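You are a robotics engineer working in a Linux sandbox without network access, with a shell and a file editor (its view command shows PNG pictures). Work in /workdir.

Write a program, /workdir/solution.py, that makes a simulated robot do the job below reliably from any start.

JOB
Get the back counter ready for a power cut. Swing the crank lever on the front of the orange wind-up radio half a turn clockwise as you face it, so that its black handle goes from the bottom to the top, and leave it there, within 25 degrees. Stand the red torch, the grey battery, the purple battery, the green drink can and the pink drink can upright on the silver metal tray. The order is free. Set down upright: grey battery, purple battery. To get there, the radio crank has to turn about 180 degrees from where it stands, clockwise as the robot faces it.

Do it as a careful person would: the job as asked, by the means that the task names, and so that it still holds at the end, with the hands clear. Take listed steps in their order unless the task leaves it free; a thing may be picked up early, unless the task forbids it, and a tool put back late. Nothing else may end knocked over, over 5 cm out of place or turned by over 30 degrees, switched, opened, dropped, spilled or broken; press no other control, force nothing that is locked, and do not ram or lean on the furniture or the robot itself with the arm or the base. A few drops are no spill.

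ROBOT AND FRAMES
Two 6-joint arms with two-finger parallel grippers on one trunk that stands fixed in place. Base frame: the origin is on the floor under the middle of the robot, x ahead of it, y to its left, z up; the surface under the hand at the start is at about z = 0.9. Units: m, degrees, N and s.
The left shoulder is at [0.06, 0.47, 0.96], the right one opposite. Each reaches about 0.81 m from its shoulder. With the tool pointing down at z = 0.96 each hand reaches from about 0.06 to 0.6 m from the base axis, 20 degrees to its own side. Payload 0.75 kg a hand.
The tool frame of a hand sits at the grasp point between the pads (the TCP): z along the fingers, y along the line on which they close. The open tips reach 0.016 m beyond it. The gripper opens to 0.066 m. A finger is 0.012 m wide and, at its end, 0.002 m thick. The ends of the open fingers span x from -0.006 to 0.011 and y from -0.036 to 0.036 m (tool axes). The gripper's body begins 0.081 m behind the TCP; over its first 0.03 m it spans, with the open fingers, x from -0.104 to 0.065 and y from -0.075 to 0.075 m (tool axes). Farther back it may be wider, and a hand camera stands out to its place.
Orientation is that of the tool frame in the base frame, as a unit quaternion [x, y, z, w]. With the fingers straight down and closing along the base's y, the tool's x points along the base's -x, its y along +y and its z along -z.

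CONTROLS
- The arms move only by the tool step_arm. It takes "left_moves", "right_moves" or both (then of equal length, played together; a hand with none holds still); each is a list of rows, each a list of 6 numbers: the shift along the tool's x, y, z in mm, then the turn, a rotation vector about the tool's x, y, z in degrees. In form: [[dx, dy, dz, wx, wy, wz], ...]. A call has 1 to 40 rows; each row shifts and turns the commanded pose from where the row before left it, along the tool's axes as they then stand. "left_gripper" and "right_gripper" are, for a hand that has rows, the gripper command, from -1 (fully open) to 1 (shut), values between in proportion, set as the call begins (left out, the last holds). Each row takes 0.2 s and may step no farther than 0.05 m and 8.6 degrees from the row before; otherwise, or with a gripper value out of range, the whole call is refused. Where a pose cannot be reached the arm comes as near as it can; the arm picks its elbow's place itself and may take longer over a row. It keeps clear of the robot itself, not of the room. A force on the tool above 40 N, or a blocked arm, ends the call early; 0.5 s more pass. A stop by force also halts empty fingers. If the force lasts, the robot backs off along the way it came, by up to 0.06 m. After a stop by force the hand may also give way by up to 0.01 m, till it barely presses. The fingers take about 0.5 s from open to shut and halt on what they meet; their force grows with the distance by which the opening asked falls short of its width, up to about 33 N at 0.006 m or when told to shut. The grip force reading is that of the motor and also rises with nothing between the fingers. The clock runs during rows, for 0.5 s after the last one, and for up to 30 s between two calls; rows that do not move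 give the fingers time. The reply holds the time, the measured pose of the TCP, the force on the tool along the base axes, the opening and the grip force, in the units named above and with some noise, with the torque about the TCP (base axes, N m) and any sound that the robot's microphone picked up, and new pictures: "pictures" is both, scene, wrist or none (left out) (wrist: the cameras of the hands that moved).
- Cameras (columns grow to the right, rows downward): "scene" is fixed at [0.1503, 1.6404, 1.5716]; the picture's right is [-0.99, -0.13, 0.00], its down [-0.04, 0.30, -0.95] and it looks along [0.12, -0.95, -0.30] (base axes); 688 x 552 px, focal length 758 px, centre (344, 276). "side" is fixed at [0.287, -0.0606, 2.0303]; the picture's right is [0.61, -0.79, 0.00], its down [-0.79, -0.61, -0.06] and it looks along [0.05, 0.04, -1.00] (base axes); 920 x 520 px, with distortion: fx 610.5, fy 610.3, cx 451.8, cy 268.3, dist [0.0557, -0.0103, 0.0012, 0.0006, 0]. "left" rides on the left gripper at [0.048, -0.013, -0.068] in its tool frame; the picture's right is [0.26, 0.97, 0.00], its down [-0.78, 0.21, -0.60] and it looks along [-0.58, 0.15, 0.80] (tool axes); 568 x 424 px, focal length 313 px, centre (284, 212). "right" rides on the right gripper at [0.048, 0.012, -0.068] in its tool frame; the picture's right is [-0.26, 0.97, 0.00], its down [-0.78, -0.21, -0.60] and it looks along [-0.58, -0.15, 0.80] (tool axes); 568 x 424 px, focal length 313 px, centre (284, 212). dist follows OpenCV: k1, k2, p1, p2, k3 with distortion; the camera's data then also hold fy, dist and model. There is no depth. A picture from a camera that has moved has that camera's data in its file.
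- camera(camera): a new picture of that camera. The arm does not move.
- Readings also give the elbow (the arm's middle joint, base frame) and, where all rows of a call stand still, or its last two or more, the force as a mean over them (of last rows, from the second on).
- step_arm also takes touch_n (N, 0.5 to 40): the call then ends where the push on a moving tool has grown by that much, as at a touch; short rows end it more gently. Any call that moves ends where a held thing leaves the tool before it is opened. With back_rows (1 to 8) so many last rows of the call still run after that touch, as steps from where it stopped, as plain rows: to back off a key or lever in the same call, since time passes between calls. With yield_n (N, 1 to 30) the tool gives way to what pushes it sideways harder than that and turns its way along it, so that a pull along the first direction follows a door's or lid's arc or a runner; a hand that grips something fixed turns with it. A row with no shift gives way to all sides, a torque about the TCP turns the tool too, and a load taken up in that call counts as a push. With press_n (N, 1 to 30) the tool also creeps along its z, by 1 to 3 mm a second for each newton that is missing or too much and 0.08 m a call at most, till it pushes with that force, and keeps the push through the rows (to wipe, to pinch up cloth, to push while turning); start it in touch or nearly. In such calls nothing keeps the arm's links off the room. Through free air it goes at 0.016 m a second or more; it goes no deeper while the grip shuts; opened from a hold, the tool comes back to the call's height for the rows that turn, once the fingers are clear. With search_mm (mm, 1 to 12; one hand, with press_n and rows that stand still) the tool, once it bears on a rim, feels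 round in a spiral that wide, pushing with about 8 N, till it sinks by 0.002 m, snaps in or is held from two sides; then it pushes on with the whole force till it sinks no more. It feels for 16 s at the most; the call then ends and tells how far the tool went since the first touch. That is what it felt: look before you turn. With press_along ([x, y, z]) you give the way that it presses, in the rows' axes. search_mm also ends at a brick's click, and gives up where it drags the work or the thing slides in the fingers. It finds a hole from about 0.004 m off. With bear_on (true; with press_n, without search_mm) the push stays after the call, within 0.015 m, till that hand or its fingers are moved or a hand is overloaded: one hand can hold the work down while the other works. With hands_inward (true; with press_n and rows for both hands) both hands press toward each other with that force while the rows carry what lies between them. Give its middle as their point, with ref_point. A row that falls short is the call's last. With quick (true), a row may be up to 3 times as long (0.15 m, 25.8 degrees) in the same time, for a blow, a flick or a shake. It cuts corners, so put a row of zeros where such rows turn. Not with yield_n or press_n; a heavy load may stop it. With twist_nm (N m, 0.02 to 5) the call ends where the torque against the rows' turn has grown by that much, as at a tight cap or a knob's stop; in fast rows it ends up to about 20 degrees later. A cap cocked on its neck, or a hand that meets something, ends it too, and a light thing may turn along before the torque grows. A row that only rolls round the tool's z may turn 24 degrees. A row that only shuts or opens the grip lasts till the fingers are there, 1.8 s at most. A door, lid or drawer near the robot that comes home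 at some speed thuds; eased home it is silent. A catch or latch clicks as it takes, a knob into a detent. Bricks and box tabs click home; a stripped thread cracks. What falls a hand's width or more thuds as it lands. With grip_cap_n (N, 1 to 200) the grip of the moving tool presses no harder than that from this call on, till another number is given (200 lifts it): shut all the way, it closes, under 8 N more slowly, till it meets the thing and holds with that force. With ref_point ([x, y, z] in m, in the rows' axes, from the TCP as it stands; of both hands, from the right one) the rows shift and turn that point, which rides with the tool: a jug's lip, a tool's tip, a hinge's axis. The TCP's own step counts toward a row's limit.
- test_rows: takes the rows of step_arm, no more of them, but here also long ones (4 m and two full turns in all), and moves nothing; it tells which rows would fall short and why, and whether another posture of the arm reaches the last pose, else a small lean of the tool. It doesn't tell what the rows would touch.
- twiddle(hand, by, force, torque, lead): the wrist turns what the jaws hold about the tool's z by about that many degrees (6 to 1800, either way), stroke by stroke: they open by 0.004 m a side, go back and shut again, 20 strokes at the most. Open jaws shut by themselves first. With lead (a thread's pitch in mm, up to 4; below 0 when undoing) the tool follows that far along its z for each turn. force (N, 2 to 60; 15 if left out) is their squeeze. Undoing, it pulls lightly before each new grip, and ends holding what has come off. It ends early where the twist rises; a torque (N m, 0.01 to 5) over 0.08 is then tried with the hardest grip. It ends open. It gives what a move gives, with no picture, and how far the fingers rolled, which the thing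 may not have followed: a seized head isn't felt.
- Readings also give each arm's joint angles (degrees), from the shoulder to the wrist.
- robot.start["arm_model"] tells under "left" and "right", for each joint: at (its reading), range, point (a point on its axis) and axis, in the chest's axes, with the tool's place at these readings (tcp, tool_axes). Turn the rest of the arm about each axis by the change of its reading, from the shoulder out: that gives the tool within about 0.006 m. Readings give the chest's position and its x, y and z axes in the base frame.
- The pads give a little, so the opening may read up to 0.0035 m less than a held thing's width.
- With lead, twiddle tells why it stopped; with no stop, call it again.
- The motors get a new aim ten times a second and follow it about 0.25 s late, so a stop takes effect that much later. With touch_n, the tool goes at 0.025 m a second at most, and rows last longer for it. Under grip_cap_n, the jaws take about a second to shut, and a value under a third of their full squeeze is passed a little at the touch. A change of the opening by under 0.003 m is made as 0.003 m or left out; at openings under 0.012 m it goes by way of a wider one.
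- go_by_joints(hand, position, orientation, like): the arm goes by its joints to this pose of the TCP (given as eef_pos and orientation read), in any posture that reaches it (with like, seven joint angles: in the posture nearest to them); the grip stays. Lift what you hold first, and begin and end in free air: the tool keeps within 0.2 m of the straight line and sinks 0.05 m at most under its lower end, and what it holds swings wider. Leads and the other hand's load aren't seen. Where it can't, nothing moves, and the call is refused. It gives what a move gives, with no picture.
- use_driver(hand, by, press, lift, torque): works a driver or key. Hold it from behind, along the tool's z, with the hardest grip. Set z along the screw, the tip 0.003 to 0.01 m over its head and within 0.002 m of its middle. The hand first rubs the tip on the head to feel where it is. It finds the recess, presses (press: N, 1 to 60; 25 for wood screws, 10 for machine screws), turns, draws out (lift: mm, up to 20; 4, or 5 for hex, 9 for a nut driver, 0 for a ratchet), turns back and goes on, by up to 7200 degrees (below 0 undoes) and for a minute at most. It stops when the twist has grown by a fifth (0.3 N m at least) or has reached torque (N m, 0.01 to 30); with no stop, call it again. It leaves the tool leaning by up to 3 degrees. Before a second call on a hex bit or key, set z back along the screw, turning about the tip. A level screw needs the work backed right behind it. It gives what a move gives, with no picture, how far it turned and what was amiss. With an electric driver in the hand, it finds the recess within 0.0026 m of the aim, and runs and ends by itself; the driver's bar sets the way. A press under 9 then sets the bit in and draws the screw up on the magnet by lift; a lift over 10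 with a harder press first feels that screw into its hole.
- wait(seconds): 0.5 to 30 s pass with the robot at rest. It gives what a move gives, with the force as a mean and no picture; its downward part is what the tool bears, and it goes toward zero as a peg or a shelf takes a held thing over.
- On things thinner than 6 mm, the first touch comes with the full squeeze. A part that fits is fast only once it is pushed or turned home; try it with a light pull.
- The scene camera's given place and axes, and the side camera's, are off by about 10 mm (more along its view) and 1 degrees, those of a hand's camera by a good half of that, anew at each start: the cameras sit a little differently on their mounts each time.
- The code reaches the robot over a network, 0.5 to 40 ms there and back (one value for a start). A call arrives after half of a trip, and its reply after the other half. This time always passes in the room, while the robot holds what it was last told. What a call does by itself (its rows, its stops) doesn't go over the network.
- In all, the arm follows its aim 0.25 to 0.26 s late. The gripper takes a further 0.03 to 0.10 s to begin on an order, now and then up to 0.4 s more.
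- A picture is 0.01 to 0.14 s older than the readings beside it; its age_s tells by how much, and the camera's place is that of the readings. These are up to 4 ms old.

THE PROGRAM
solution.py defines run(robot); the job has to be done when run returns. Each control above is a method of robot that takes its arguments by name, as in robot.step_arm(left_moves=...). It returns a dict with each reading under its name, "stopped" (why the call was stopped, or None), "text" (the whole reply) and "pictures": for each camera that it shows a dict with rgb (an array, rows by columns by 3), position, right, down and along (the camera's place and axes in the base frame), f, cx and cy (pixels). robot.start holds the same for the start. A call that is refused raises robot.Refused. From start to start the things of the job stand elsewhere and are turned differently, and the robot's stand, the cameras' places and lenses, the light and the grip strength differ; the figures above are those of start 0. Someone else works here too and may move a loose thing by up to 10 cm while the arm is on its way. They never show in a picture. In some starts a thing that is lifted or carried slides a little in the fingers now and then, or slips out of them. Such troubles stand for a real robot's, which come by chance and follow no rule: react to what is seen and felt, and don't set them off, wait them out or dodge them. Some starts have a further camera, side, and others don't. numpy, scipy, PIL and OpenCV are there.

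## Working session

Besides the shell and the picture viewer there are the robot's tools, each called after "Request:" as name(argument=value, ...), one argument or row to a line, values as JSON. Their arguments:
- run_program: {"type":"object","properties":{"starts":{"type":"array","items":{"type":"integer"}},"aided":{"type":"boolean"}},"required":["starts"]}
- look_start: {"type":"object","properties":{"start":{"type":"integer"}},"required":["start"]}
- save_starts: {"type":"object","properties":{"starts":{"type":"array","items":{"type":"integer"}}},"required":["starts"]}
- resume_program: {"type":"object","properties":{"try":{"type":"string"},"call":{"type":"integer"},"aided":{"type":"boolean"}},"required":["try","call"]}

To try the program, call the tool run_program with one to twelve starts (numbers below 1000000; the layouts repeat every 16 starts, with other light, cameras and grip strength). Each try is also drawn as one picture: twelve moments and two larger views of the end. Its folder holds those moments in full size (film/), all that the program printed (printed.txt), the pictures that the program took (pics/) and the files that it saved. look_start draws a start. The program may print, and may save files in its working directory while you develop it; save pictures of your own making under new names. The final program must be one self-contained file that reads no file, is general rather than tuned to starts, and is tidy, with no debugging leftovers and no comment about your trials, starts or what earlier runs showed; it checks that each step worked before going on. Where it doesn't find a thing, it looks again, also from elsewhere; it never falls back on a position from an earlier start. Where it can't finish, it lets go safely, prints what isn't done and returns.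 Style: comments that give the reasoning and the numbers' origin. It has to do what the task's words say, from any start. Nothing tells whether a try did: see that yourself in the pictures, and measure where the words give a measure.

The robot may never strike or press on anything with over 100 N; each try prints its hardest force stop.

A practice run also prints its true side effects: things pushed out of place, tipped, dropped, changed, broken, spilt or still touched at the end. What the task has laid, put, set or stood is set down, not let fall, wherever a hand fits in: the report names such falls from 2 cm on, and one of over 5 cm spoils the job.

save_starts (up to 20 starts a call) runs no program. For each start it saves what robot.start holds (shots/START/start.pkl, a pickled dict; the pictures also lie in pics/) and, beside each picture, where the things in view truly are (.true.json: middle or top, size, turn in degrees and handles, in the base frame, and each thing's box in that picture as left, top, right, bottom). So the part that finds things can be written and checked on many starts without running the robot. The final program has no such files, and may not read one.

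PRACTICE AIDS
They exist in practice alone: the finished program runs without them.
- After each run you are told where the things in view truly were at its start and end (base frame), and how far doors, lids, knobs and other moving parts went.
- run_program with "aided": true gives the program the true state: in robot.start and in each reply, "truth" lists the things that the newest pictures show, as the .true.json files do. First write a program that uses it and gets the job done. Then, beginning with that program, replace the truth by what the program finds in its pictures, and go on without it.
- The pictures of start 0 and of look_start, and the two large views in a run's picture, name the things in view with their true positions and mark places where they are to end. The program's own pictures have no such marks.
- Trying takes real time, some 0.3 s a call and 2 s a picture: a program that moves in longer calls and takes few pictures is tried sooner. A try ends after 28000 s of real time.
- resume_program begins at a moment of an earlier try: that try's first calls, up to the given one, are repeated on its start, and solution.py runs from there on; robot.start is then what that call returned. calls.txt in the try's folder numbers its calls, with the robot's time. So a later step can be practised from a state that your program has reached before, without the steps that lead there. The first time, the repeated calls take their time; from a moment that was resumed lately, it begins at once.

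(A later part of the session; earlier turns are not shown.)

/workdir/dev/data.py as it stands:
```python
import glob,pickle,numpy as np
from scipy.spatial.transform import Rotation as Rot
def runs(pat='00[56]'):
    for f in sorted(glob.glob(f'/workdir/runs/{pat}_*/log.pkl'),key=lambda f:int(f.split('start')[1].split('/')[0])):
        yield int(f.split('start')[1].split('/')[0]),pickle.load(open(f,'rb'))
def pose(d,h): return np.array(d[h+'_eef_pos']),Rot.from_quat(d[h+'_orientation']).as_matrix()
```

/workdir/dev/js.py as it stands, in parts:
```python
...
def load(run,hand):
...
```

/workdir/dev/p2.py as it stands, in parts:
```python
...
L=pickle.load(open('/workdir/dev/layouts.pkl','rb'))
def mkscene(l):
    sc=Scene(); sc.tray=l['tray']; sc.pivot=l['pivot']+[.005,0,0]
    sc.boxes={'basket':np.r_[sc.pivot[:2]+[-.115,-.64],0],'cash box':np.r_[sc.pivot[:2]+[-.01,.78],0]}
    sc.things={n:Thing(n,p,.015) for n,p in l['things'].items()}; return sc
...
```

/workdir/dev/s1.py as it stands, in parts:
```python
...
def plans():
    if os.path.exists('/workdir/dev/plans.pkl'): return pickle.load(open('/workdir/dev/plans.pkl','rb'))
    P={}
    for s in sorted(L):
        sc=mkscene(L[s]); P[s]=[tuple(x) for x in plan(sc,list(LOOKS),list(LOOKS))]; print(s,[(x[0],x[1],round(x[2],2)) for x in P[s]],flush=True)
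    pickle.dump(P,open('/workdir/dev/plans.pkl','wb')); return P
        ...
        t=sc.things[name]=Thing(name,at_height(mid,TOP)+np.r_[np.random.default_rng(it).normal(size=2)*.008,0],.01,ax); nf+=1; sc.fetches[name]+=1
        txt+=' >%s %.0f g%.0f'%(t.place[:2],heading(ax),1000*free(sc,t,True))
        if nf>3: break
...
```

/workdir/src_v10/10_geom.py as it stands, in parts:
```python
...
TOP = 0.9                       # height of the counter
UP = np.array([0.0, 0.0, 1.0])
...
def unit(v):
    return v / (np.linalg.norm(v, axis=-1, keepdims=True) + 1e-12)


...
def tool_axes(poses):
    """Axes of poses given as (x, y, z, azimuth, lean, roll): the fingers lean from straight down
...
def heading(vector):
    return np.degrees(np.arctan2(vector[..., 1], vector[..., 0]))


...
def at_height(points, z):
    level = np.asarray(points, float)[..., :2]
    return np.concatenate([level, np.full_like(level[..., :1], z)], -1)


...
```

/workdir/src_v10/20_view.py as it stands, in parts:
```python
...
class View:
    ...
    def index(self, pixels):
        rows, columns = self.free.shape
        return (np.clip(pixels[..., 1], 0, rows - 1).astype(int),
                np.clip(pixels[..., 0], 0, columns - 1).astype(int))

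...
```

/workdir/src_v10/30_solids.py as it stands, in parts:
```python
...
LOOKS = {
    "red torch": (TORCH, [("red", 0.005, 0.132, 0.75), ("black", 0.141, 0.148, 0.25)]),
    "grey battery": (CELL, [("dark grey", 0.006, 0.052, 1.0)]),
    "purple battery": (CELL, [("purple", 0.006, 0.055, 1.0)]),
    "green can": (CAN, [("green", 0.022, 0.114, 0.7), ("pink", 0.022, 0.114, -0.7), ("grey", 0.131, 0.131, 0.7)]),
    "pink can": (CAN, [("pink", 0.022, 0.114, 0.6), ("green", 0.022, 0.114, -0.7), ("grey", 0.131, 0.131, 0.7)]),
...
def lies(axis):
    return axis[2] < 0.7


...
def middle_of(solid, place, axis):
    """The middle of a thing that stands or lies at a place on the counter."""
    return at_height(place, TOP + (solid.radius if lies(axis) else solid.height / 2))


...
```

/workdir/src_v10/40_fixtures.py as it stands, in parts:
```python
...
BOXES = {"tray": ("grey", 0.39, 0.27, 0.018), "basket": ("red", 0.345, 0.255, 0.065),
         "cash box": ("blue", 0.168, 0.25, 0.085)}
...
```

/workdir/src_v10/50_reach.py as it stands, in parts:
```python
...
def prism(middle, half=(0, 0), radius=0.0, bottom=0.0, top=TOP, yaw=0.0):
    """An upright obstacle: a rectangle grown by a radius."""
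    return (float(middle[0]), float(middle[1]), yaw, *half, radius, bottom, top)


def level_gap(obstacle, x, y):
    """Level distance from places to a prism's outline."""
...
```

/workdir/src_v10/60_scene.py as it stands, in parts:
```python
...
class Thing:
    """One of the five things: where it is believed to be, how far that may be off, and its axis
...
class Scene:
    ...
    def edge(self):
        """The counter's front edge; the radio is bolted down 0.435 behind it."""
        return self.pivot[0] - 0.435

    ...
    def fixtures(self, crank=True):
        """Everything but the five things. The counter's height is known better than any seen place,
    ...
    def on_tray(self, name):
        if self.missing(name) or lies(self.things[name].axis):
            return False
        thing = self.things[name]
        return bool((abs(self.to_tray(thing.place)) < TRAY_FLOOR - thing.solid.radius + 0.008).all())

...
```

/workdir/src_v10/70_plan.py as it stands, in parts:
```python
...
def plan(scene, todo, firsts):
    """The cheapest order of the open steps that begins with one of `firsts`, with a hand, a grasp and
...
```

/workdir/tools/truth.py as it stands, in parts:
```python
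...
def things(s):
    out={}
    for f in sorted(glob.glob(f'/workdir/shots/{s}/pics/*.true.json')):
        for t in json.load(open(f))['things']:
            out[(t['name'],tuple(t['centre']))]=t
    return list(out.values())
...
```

View /workdir/view/a.png

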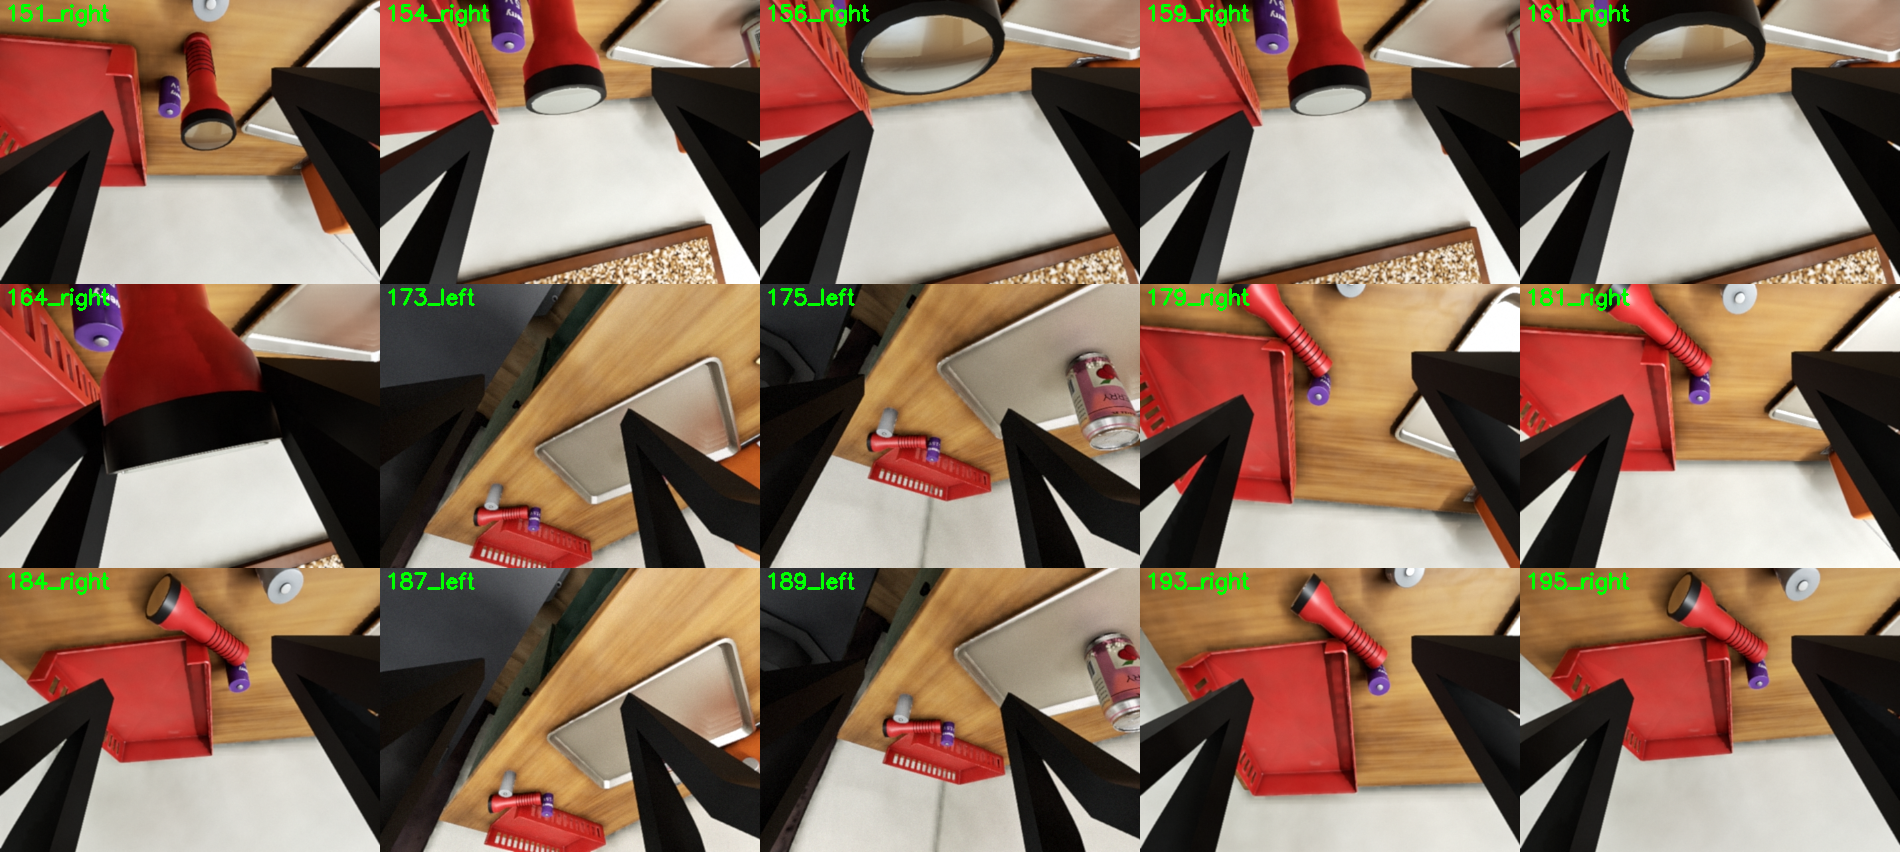

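```bash
cd /workdir && grep -H -E "left the tool|slipped out" runs/*/printed.txt | grep -v crank | cut -c1-120; cat dev/p2.py | head -40; cat exp/drop.py; cat tools/exp.sh; cat dev/lib.py
```

```text
runs/011_start4/printed.txt:Setback: stopped in row 5 (right hand): the held thing left the tool; the commanded pose is 
runs/019_start37/printed.txt:Setback: stopped in row 9 (left hand): the held thing left the tool; the commanded pose is 
runs/024_start47/printed.txt:Setback (pink can): stopped in row 5 (left hand): the held thing left the tool; the command
runs/027_start54/printed.txt:Setback (pink can): stopped in row 12 (left hand): the held thing left the tool; the comman
runs/031_start117/printed.txt:While carrying the pink can: stopped in row 7 (left hand): the held thing left the tool; t
runs/031_start117/printed.txt:Setback (pink can): stopped in row 3 (left hand): the held thing left the tool; the comman
runs/031_start118/printed.txt:Setback (purple battery): stopped in row 3 (right hand): the held thing left the tool; the
runs/033_start141/printed.txt:Setback (purple battery): stopped in row 7 (right hand): the held thing left the tool; the
runs/034_start145/printed.txt:Setback (purple battery): stopped in row 7 (right hand): the held thing left the tool; the
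runs/034_start145/printed.txt:Setback (purple battery): stopped in row 13 (right hand): the held thing left the tool; th
runs/034_start151/printed.txt:Setback (red torch): stopped in row 6 (left hand): the held thing left the tool; the comma
runs/036_start150/printed.txt:Setback (green can): stopped in row 26 (right hand): the held thing left the tool; the com
runs/036_start150/printed.txt:Setback (grey battery): stopped in row 14 (right hand): the held thing left the tool; the 
runs/038_start156/printed.txt:Setback (green can): stopped in row 9 (left hand): the held thing left the tool; the comma
runs/038_start156/printed.txt:Setback (grey battery): stopped in row 10 (right hand): the held thing left the tool; the 
runs/039_start1002/printed.txt:Setback (red torch): stopped in row 6 (right hand): the held thing left the tool; the com
from lib import *
import time
L=pickle.load(open('/workdir/dev/layouts.pkl','rb'))
def mkscene(l):
    sc=Scene(); sc.tray=l['tray']; sc.pivot=l['pivot']+[.005,0,0]
    sc.boxes={'basket':np.r_[sc.pivot[:2]+[-.115,-.64],0],'cash box':np.r_[sc.pivot[:2]+[-.01,.78],0]}
    sc.things={n:Thing(n,p,.015) for n,p in l['things'].items()}; return sc
if __name__=='__main__':
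  for s in [int(x) for x in sys.argv[1:]] or sorted(L):
    l=L[s]; sc=mkscene(l); t0=time.time(); oth=list(sc.prisms().values())
    sw=[list(strokes(sc,h)) for h in HANDS]; cs=[sum(st.ways(st.row[None]).cost(oth)[0] for st in x) for x in sw]; w=sw[int(np.argmin(cs))]; hand=w[0].hand
    print(s,sc.pivot[:2],hand,np.round(cs,2),'%.1fs'%(time.time()-t0))
    for st in w:
        P=st.poses(st.row[None],st.handles,st.angles[:,None])[:,0]; S=Sweep(hand,P,hand_balls(hand,KNOB_OPENING)); el,wr,sp=arm_shape(hand,P); ln=np.linalg.norm(wr-SHOULDER[hand],axis=-1)
        F=sc.fixtures(False); r=st.row
        print('    c %.2f az %3d>%3d lean %d>%d skew %4d>%4d len %.3f>%.3f sh %2d lift %3d spare %2d slant %.2f gap rim %3d fix %3d things %3d'%(st.ways(r[None]).cost(oth)[0],r[0],r[3],r[1],r[4],r[2],r[5],ln[0],ln[-1],1000*abs(np.diff(el[:,2])).sum(),1000*(wr[-1,2]-wr[0,2]),1000*sp.min(),abs(tool_axes(P)[:,0,1]).max(),1000*min(S.gap(x).min() for x in F[-4:]),1000*min(S.gap(x).min() for x in F[:-4]),1000*min(S.gap(x).min() for x in oth)))

_real=_run
def _run(robot):
    seed=int(abs(robot.start['left_eef_pos'][0]*1e4)+abs(robot.start['right_eef_pos'][1]*1e4))+SALT
    rng=np.random.default_rng(seed); todo=set(TIP(rng)); dbg('TIP',todo)
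    br=Job.bring; ops=Job.open_steps
    Job.open_steps=lambda s:[n for n in ops(s) if n!=CRANK]
    def bring(s,arm,load,put):
        if load.thing.name not in todo: return br(s,arm,load,put)
        todo.remove(load.thing.name)
        for _ in range(30):
            goal=load.grasp+rng.uniform(.1,1)*(put-load.grasp)
            if Sweep(arm.hand,shifted(goal,.02*UP),np.r_[hand_balls(arm.hand,OPEN),load.balls()]).cost(s.scene.obstacles(load.thing.name))<.4: break
        else: goal=put
        br(s,arm,load,goal); keep=load.where(arm); a=22 if load.thing.solid is TORCH else 35
        u=rng.random(); change=np.array([0,0,-.006,0,0,a*1.3*rng.choice([-1,1])]) if u<.55 or arm.pose[4]<33 else np.array([0,0,-.006,0,-a,0])
        arm.follow(arm.pose+change,.06); keep.place=at_height(arm.tcp+arm.axes@(load.middle-load.axis*load.thing.solid.height/2),TOP)
        arm.weight=0; arm.fingers(OPEN); load.where=lambda arm:keep; dbg('TIPPED',keep.name,keep.place,arm.axes@load.axis)
        raise Setback('dropped by the test')
    Job.bring=bring
    _real(robot)
SALT=0
TIP=lambda rng:[['grey battery','purple battery'][rng.integers(2)],['red torch','red torch','red torch','green can','pink can'][rng.integers(5)]]
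#!/bin/bash
# exp.sh FILE : sources + hook + an experiment that defines _run(robot)
cd /workdir; cat src/[0-9]*.py dev/hook.py exp/$1.py > solution.py; python -m py_compile solution.py && echo built
import sys,glob; sys.path.insert(0,'/workdir/dev')
from data import *
from viz import mont
for f in sorted(glob.glob('/workdir/src/[1-7]*.py')): exec(compile(open(f).read(),f,'exec'))
MO=pickle.load(open('/workdir/dev/mounts3.pkl','rb'))
np.set_printoptions(precision=3,suppress=True,linewidth=200)
def line(im,v,a,b,col): cv2.line(im,tuple(np.int32(np.clip(v.project(a),-3000,3000)*16-8)),tuple(np.int32(np.clip(v.project(b),-3000,3000)*16-8)),col,1,cv2.LINE_AA,4)
def draw_pts(im,v,X,T,w,col=(0,255,0)):
    for x,t,k in zip(X[0],T[0],np.broadcast_to(w,X.shape[:2])[0]):
        if k>0: line(im,v,x-t*.3,x+t*.3,col)
def draw(im,v,g,col=(0,255,0)):
    draw_pts(im,v,*LOOKS[g.name][0].outline(v.eye,g.foot[None],g.axis[None]),col)
    cv2.putText(im,'%s %.2f %.2f'%(g.name[:2]+g.name[-3],g.edges,g.colour),tuple(np.int32(np.clip(v.project(g.foot),12,400+0*v.centre))),0,.45,(255,255,0),1)
TN={'red torch':'torch','grey battery':'torch battery','purple battery':'torch battery','green can':'drink can','pink can':'drink can'}
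```

```bash
cd /workdir && sed -n 1,95p src/30_solids.py
```

```text
# ---------------------------------------------------------------- the things that stand

class Solid:
    """A shape that is round about an axis.

    sides: (radius, height, radius, height) of each stretch of its profile.
    rings: (radius, height, face, weight) of each circle that shows as an edge; face is 1 or -1
           where it bounds an end face, whose far half shows from that end as well.
    head:  (radius, height) of a wide part that can hide the rest.
    """

    def __init__(self, sides, rings, head=None):
        self.sides, self.head = np.array(sides), head
        self.radius, self.height = self.sides[:, [0, 2]].max(), max(ring[1] for ring in rings)
        samples = []
        for r0, z0, r1, z1 in sides:
            count = max(2, round((z1 - z0) / 0.006))
            samples += [(r0 + (r1 - r0) * t, z0 + (z1 - z0) * t, (r1 - r0) / (z1 - z0), (z1 - z0) / count)
                        for t in (np.arange(count) + 0.5) / count]
        self.profile = np.array(samples).T
        self.rings = np.array([(*ring, a) for ring in rings for a in (np.arange(24) + 0.5) * np.pi / 12]).T

    def frame(self, eye, foot, axis):
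        """Axes with z along the shape and x toward the camera, and the camera's x and z in them."""
        level = ((eye - foot) * axis).sum(-1, keepdims=True)
        toward = eye - foot - level * axis
        away = np.linalg.norm(toward, axis=-1, keepdims=True) + 1e-9
        return np.stack([toward / away, np.cross(axis, toward / away), axis], -2), away, level

    def in_sight(self, local, away, level):
        if self.head is None:
            return 1.0
        x, y, z = np.moveaxis(local, -1, 0)
        t = (self.head[1] - z) / (level - z + 1e-9)
        return ~((t > 0.002) & (t < 1) & (np.hypot(x + (away - x) * t, y * (1 - t)) < self.head[0]))

    def outline(self, eye, foot, axis):
        """Points, tangents and weights of the edges that show, for many poses at once."""
        axes, away, level = self.frame(eye, foot, axis)
        r, z, slope, step = self.profile
        cos = np.clip((r + slope * (level - z)) / away, -1, 1)     # where the line of sight grazes it
        sin, one = np.sqrt(1 - cos * cos), np.ones_like(cos)
        points = [np.stack([r * cos, s * r * sin, z * one], -1) for s in (1, -1)]
        tangents = [np.stack([slope * cos, s * slope * sin, one], -1) * step[:, None] for s in (1, -1)]
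        weights = [sin > 0.2] * 2
        r, z, face, weight, a = self.rings
        each = np.ones_like(away)[..., None]
        points.append(np.stack([r * np.cos(a), r * np.sin(a), z], -1) * each)
        tangents.append(np.stack([-r * np.sin(a), r * np.cos(a), 0 * a], -1) * each * np.pi / 12)
        weights.append(weight * ((np.cos(a) * away > r) | (face * (level - z) > 0)))
        points, tangents, weights = (np.concatenate(x, 1) for x in (points, tangents, weights))
        return foot[:, None] + points @ axes, tangents @ axes, weights * self.in_sight(points, away, level)

    def band(self, eye, foot, axis, low, high):
        """Points on the surface between two heights and points just beside it, each with weights."""
        axes, away, level = self.frame(eye, foot, axis)
        if low == high:     # the top face, which shows from above only
            around = np.arange(8) * np.pi / 4
            for radii in ((0.3, 0.65), (1.25,)):
                local = np.array([[r * self.radius * np.cos(a), r * self.radius * np.sin(a), low]
                                  for r in radii for a in around])
                yield foot[:, None] + local @ axes, 1.0
            return
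        z = np.linspace(low, high, max(2, round((high - low) / 0.015)))
        r = np.interp(z, self.profile[1], self.profile[0])
        graze = np.arccos(np.clip(r / away, 0, 1))
        for grow, shares in ((0.0, (-0.6, -0.3, 0.0, 0.3, 0.6)), (0.005, (-1, 1))):
            local = np.concatenate([np.stack([(r + grow) * np.cos(s * graze), (r + grow) * np.sin(s * graze),
                                              z + 0 * graze], -1) for s in shares], 1)
            yield foot[:, None] + local @ axes, self.in_sight(local, away, level)


# Profiles as measured in close pictures.
CAN = Solid([(0.029, 0.0094, 0.029, 0.1186), (0.029, 0.1186, 0.0263, 0.126)],
            [(0.029, 0.0094, -1, 0.7), (0.029, 0.0175, 0, 1.0), (0.029, 0.1175, 0, 1.0), (0.0263, 0.127, 0, 0.5),
             (0.024, 0.134, 1, 1.3)])
TORCH = Solid([(0.0178, 0.0, 0.0178, 0.014), (0.0167, 0.014, 0.0167, 0.07), (0.0157, 0.07, 0.0157, 0.1043),
               (0.0157, 0.1043, 0.0256, 0.126), (0.0256, 0.126, 0.0256, 0.1385), (0.0265, 0.1385, 0.0265, 0.15)],
              [(0.0178, 0.0, -1, 1.0), (0.0265, 0.1385, 0, 1.0), (0.0265, 0.15, 1, 0.7)], head=(0.0265, 0.1385))
CELL = Solid([(0.0165, 0.0, 0.0165, 0.0585)], [(0.0165, 0.0, -1, 1.0), (0.0163, 0.0585, 1, 1.0)])

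# Each thing's shape, and its colours as (colour, from height, to height, weight). The cans'
# labels are partly cream and mirror the wood, so their own colour weighs more where it shows.
LOOKS = {
    "red torch": (TORCH, [("red", 0.005, 0.132, 0.75), ("black", 0.141, 0.148, 0.25)]),
    "grey battery": (CELL, [("dark grey", 0.006, 0.052, 1.0)]),
    "purple battery": (CELL, [("purple", 0.006, 0.055, 1.0)]),
    "green can": (CAN, [("green", 0.022, 0.114, 0.7), ("pink", 0.022, 0.114, -0.7), ("grey", 0.131, 0.131, 0.7)]),
    "pink can": (CAN, [("pink", 0.022, 0.114, 0.6), ("green", 0.022, 0.114, -0.7), ("grey", 0.131, 0.131, 0.7)]),
}
# A thing that lies is lit from above, which makes it paler, and a can's lid then mirrors the wood.
LYING_COLOURS = {
    "grey battery": [("grey", 0.006, 0.052, 0.8)],
    "green can": [("green", 0.022, 0.114, 1.0), ("grey", 0.119, 0.125, 0.3)],
```

```bash
cd /workdir && export OMP_NUM_THREADS=1 OPENBLAS_NUM_THREADS=1 && nproc && cat > dev/s2.py <<'EOF'
"torch toppled near where it is picked or along its way; planning only"
from p2 import *
import os
P=pickle.load(open('/workdir/dev/plans.pkl','rb'))
def body(t): return t.place+np.linspace(-.5,.5,9)[:,None]*(t.solid.height-.03)*t.axis*[1,1,0]
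RR=np.array([.017]*6+[.02,.026,.026])
def free(sc,t,rim=False):
    b=body(t); obs=[o.prism(-0.5*o.error) for o in sc.things.values() if o.name!=t.name]+[prism(p,(BOXES[n][1]/2-.008,BOXES[n][2]/2-.008),yaw=p[2]) for n,p in sc.boxes.items()]+sc.fixtures()[3:4]
    if rim: obs+=sc.fixtures()[-6:-2]
    return min(min((level_gap(o,*b.T[:2])-RR).min() for o in obs), t.place[0]-sc.edge()-.01)
def case(i):
    r=np.random.default_rng(i); s=sorted(L)[i%len(L)]; name='red torch'
    while True:
        sc=mkscene(L[s]); sc.angle=180.; st=P[s]; k=[x[0] for x in st].index(name)
        for x in st[:k]: sc.things[x[0]]=Thing(x[0],at_height(x[4],TOP),.01)
        x=st[k]; a=r.uniform(0,2*np.pi); u=max(0,r.uniform(-1,1)); foot=at_height(x[3]+u*(x[4]-x[3]),TOP); side=r.normal()*.02
        for da in np.r_[0,np.outer(np.arange(1,12),[.08,-.08]).ravel()]:      # glances off what is in the way
            ax=unit(np.array([np.cos(a+da),np.sin(a+da),.06])); p=at_height(foot+ax*.075+np.cross(UP,ax)*side,TOP)
            t=sc.things[name]=Thing(name,p,.012,ax)
            if free(sc,t)>0: return s,sc,name
if __name__=='__main__':
  res=[]
  for i in (range(int(sys.argv[1]),int(sys.argv[2])) if len(sys.argv)==3 else map(int,sys.argv[1].split(','))):
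    s,sc,name=case(i); t=sc.things[name]; txt='%3d L%-2d %s %4.0f g%2.0f:'%(i,s,t.place[:2],heading(t.axis),1000*free(sc,t)); t0=time.process_time(); worst=0; ok=False; nf=0
    for it in range(10):
        todo=[n for n in LOOKS if not sc.on_tray(n)]
        x=plan(sc,todo,todo)[0]; t=sc.things[x.name]
        if x.name==name and x.cost>8 and len(todo)>1: x=plan(sc,todo,[n for n in todo if n!=name])[0]
        if x.name!=name: sc.things[x.name]=Thing(x.name,at_height(x.put,TOP),.01); txt+=' .' if x.cost<2 else ' [%.1f]'%x.cost; continue
        worst=max(worst,x.cost)
        A,Bx=tool_axes(x.take),tool_axes(x.put); ax=Bx@A.T@t.axis; mid=x.put[:3]+Bx@A.T@(middle_of(t.solid,t.place,t.axis)-x.take[:3])
        txt+=' %s%s %.1f L%.0f h%.0f'%('F' if lies(ax) else 'C',x.hand[0],x.cost,np.degrees(np.arccos(-A[:,2]@t.axis)),1000*((x.take[:3]-middle_of(t.solid,t.place,t.axis))@t.axis+.075))
        if x.cost>8: break
        if not lies(ax): ok=True; break
        t=sc.things[name]=Thing(name,at_height(mid,TOP)+np.r_[np.random.default_rng(it).normal(size=2)*.008,0],.01,ax); nf+=1; sc.fetches[name]+=1
        txt+=' >%s %.0f g%.0f'%(t.place[:2],heading(ax),1000*free(sc,t,True))
        if nf>3: break
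    res.append((ok,nf,worst,x.cost)); print(txt,'' if ok else 'FAIL','%.0fs'%(time.process_time()-t0),flush=True)
  res=np.array(res); print('ok',res[:,0].mean(),'fetches',np.bincount(res[:,1].astype(int)),'last>1',(res[:,3]>1).mean(),'last>2',(res[:,3]>2).mean())
EOF
cd dev; (timeout 560 python s2.py 0 32 > /tmp/s2a.txt &  timeout 560 python s2.py 32 64 > /tmp/s2b.txt; wait); cat /tmp/s2a.txt /tmp/s2b.txt | cut -c1-170
```

```text
1
  0 L1  [ 0.323 -0.426] -131 g 8: . . Cr 0.2 L35 h72  3s
  1 L2  [ 0.362 -0.15 ] -176 g47: Cr 0.1 L55 h72  1s
  2 L3  [ 0.353 -0.14 ]   94 g88: . Cr 1.7 L62 h72  2s
  3 L5  [ 0.476 -0.352]   31 g51: Cr 1.0 L62 h72  1s
  4 L6  [ 0.367 -0.214]  -16 g 5: Cr 0.6 L62 h72  1s
  5 L7  [ 0.458 -0.071]  -70 g75: Cr 3.0 L55 h72  1s
  6 L8  [ 0.461 -0.008]  103 g 2: Fr 6.6 L132 h72 >[ 0.43  -0.244] -28 g64 Cr 0.4 L55 h72  1s
  7 L9  [ 0.378 -0.18 ] -135 g89: . Cr 0.4 L45 h72  1s
  8 L10 [0.484 0.031]  118 g142: Cl 0.3 L55 h72  1s
  9 L11 [ 0.529 -0.397]  -24 g 2: . [2.6] Cr 0.7 L62 h72  2s
 10 L12 [ 0.429 -0.245]  -16 g62: . . Cr 0.5 L62 h72  2s
 11 L13 [ 0.545 -0.122]   46 g19: Fr 4.6 L132 h72 >[ 0.399 -0.257] 102 g84 . Cr 0.4 L62 h72  4s
 12 L14 [0.32  0.138]   90 g32: Cl 1.9 L62 h72  1s
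 13 L15 [ 0.454 -0.205]  -49 g99: Cr 0.6 L45 h72  1s
 14 L16 [ 0.389 -0.324]  -61 g29: . . . Fr 1.8 L132 h72 >[ 0.389 -0.298] -28 g78 . Cr 0.9 L45 h72  5s
 15 L20 [ 0.43  -0.077] -111 g95: Cr 1.2 L55 h72  1s
 16 L1  [ 0.316 -0.423] -142 g 1: . . . . Cr 0.2 L45 h72  4s
 17 L2  [ 0.443 -0.533]  -56 g10: . . . Cr 0.6 L62 h72  3s
 18 L3  [ 0.286 -0.071]  144 g21: . Cr 0.6 L45 h72  2s
 19 L5  [ 0.317 -0.142]  151 g52: Cr 0.7 L25 h72  1s
 20 L6  [ 0.267 -0.153]   82 g 2: Cr 0.5 L55 h72  1s
 21 L7  [ 0.362 -0.15 ]  -79 g47: Cr 0.5 L62 h72  1s
 22 L8  [ 0.315 -0.292]  123 g 0: Cr 0.4 L35 h72  0s
 23 L9  [ 0.412 -0.349] -110 g52: Cr 0.7 L62 h72  1s
 24 L10 [ 0.393 -0.267]  119 g48: Cr 0.3 L62 h72  1s
 25 L11 [ 0.508 -0.269]   72 g 2: [4.8] Cr 0.6 L62 h72  1s
 26 L12 [ 0.285 -0.229]  177 g20: . . Cr 0.7 L62 h72  2s
 27 L13 [ 0.505 -0.27 ] -109 g10: . . [3.7] . Cr 0.8 L62 h72  4s
 28 L14 [ 0.386 -0.032]  -53 g71: Cr 1.0 L62 h72  1s
 29 L15 [ 0.491 -0.349]   18 g13: . Cr 1.2 L62 h72  2s
 30 L16 [ 0.406 -0.17 ]   85 g99: Cr 0.4 L62 h72  1s
 31 L20 [ 0.473 -0.17 ]  -30 g 1: Cr 1.2 L62 h72  1s
ok 1.0 fetches [29  3] last>1 0.25 last>2 0.03125
 32 L1  [ 0.417 -0.261]   58 g65: Cr 1.1 L62 h72  1s
 33 L2  [ 0.34 -0.4 ]  160 g25: . . . Cr 0.3 L45 h72  4s
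 34 L3  [0.421 0.038]   11 g 5: . Fl 2.1 L120 h72 >[0.375 0.285] 58 g74 . Cl 0.2 L45 h72  4s
 35 L5  [ 0.357 -0.346]  122 g88: Cr 0.9 L45 h72  1s
 36 L6  [ 0.321 -0.165]   65 g56: Cr 0.8 L62 h72  1s
 37 L7  [ 0.351 -0.115] -107 g36: Cr 0.4 L62 h72  1s
 38 L8  [ 0.422 -0.181] -132 g71: Cr 0.6 L45 h72  0s
 39 L9  [ 0.366 -0.343] -179 g85: . Cr 0.3 L45 h72  1s
 40 L10 [ 0.419 -0.299]  -97 g28: . . Fr 2.2 L90 h72 >[ 0.343 -0.3  ] -118 g55 Cr 0.4 L62 h72  4s
 41 L11 [ 0.483 -0.195]  -17 g11: . Cr 0.8 L62 h72  1s
 42 L12 [ 0.387 -0.282]  -81 g16: . . Fr 1.8 L90 h72 >[ 0.371 -0.226] -111 g90 . Cr 0.5 L62 h72  3s
 43 L13 [ 0.458 -0.247] -125 g56: Cr 0.5 L55 h72  1s
 44 L14 [ 0.46  -0.113]   44 g28: . Fr 1.9 L105 h72 >[ 0.372 -0.209] 99 g92 Cr 0.6 L45 h72  2s
 45 L15 [ 0.351 -0.392] -154 g36: Cr 0.2 L35 h72  1s
 46 L16 [ 0.426 -0.302]  -48 g 6: . . Cr 1.6 L62 h72  3s
 47 L20 [ 0.426 -0.114]  -93 g69: Cr 0.4 L62 h72  1s
 48 L1  [ 0.322 -0.266]  140 g 7: Cr 0.6 L45 h72  1s
 49 L2  [ 0.363 -0.344]  131 g48: . . . Cr 0.9 L55 h72  3s
 50 L3  [ 0.386 -0.115]  -77 g76: . Cr 1.1 L45 h72  2s
 51 L5  [ 0.491 -0.4  ]   -2 g 0: [4.4] Cr 0.6 L62 h72  1s
 52 L6  [ 0.269 -0.264] -106 g 4: Cr 0.3 L45 h72  1s
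 53 L7  [0.482 0.004]   13 g 2: Fr 3.7 L132 h72 >[ 0.382 -0.134] 136 g42 Cr 0.5 L62 h72  1s
 54 L8  [ 0.328 -0.28 ]   80 g13: Cr 0.4 L55 h72  0s
 55 L9  [ 0.467 -0.215]  -60 g18: . Cr 0.3 L45 h72  1s
 56 L10 [ 0.394 -0.426] -126 g 0: . . . [4.8] Cr 11.3 L62 h72 FAIL 4s
 57 L11 [ 0.466 -0.418] -118 g 4: . [4.4] Cr 0.4 L45 h72  2s
 58 L12 [0.454 0.107]  107 g 1: Cl 0.5 L62 h72  1s
 59 L13 [ 0.367 -0.04 ] -148 g52: Cr 1.3 L55 h72  1s
 60 L14 [ 0.363 -0.11 ]  117 g60: Cr 0.4 L62 h72  1s
 61 L15 [ 0.352 -0.15 ]  135 g37: . Cr 0.8 L55 h72  2s
 62 L16 [ 0.345 -0.158] -141 g80: Cr 0.8 L45 h72  1s
 63 L20 [0.447 0.057] -158 g170: . Cl 0.3 L55 h72  2s
ok 0.96875 fetches [27  5] last>1 0.15625 last>2 0.03125
```

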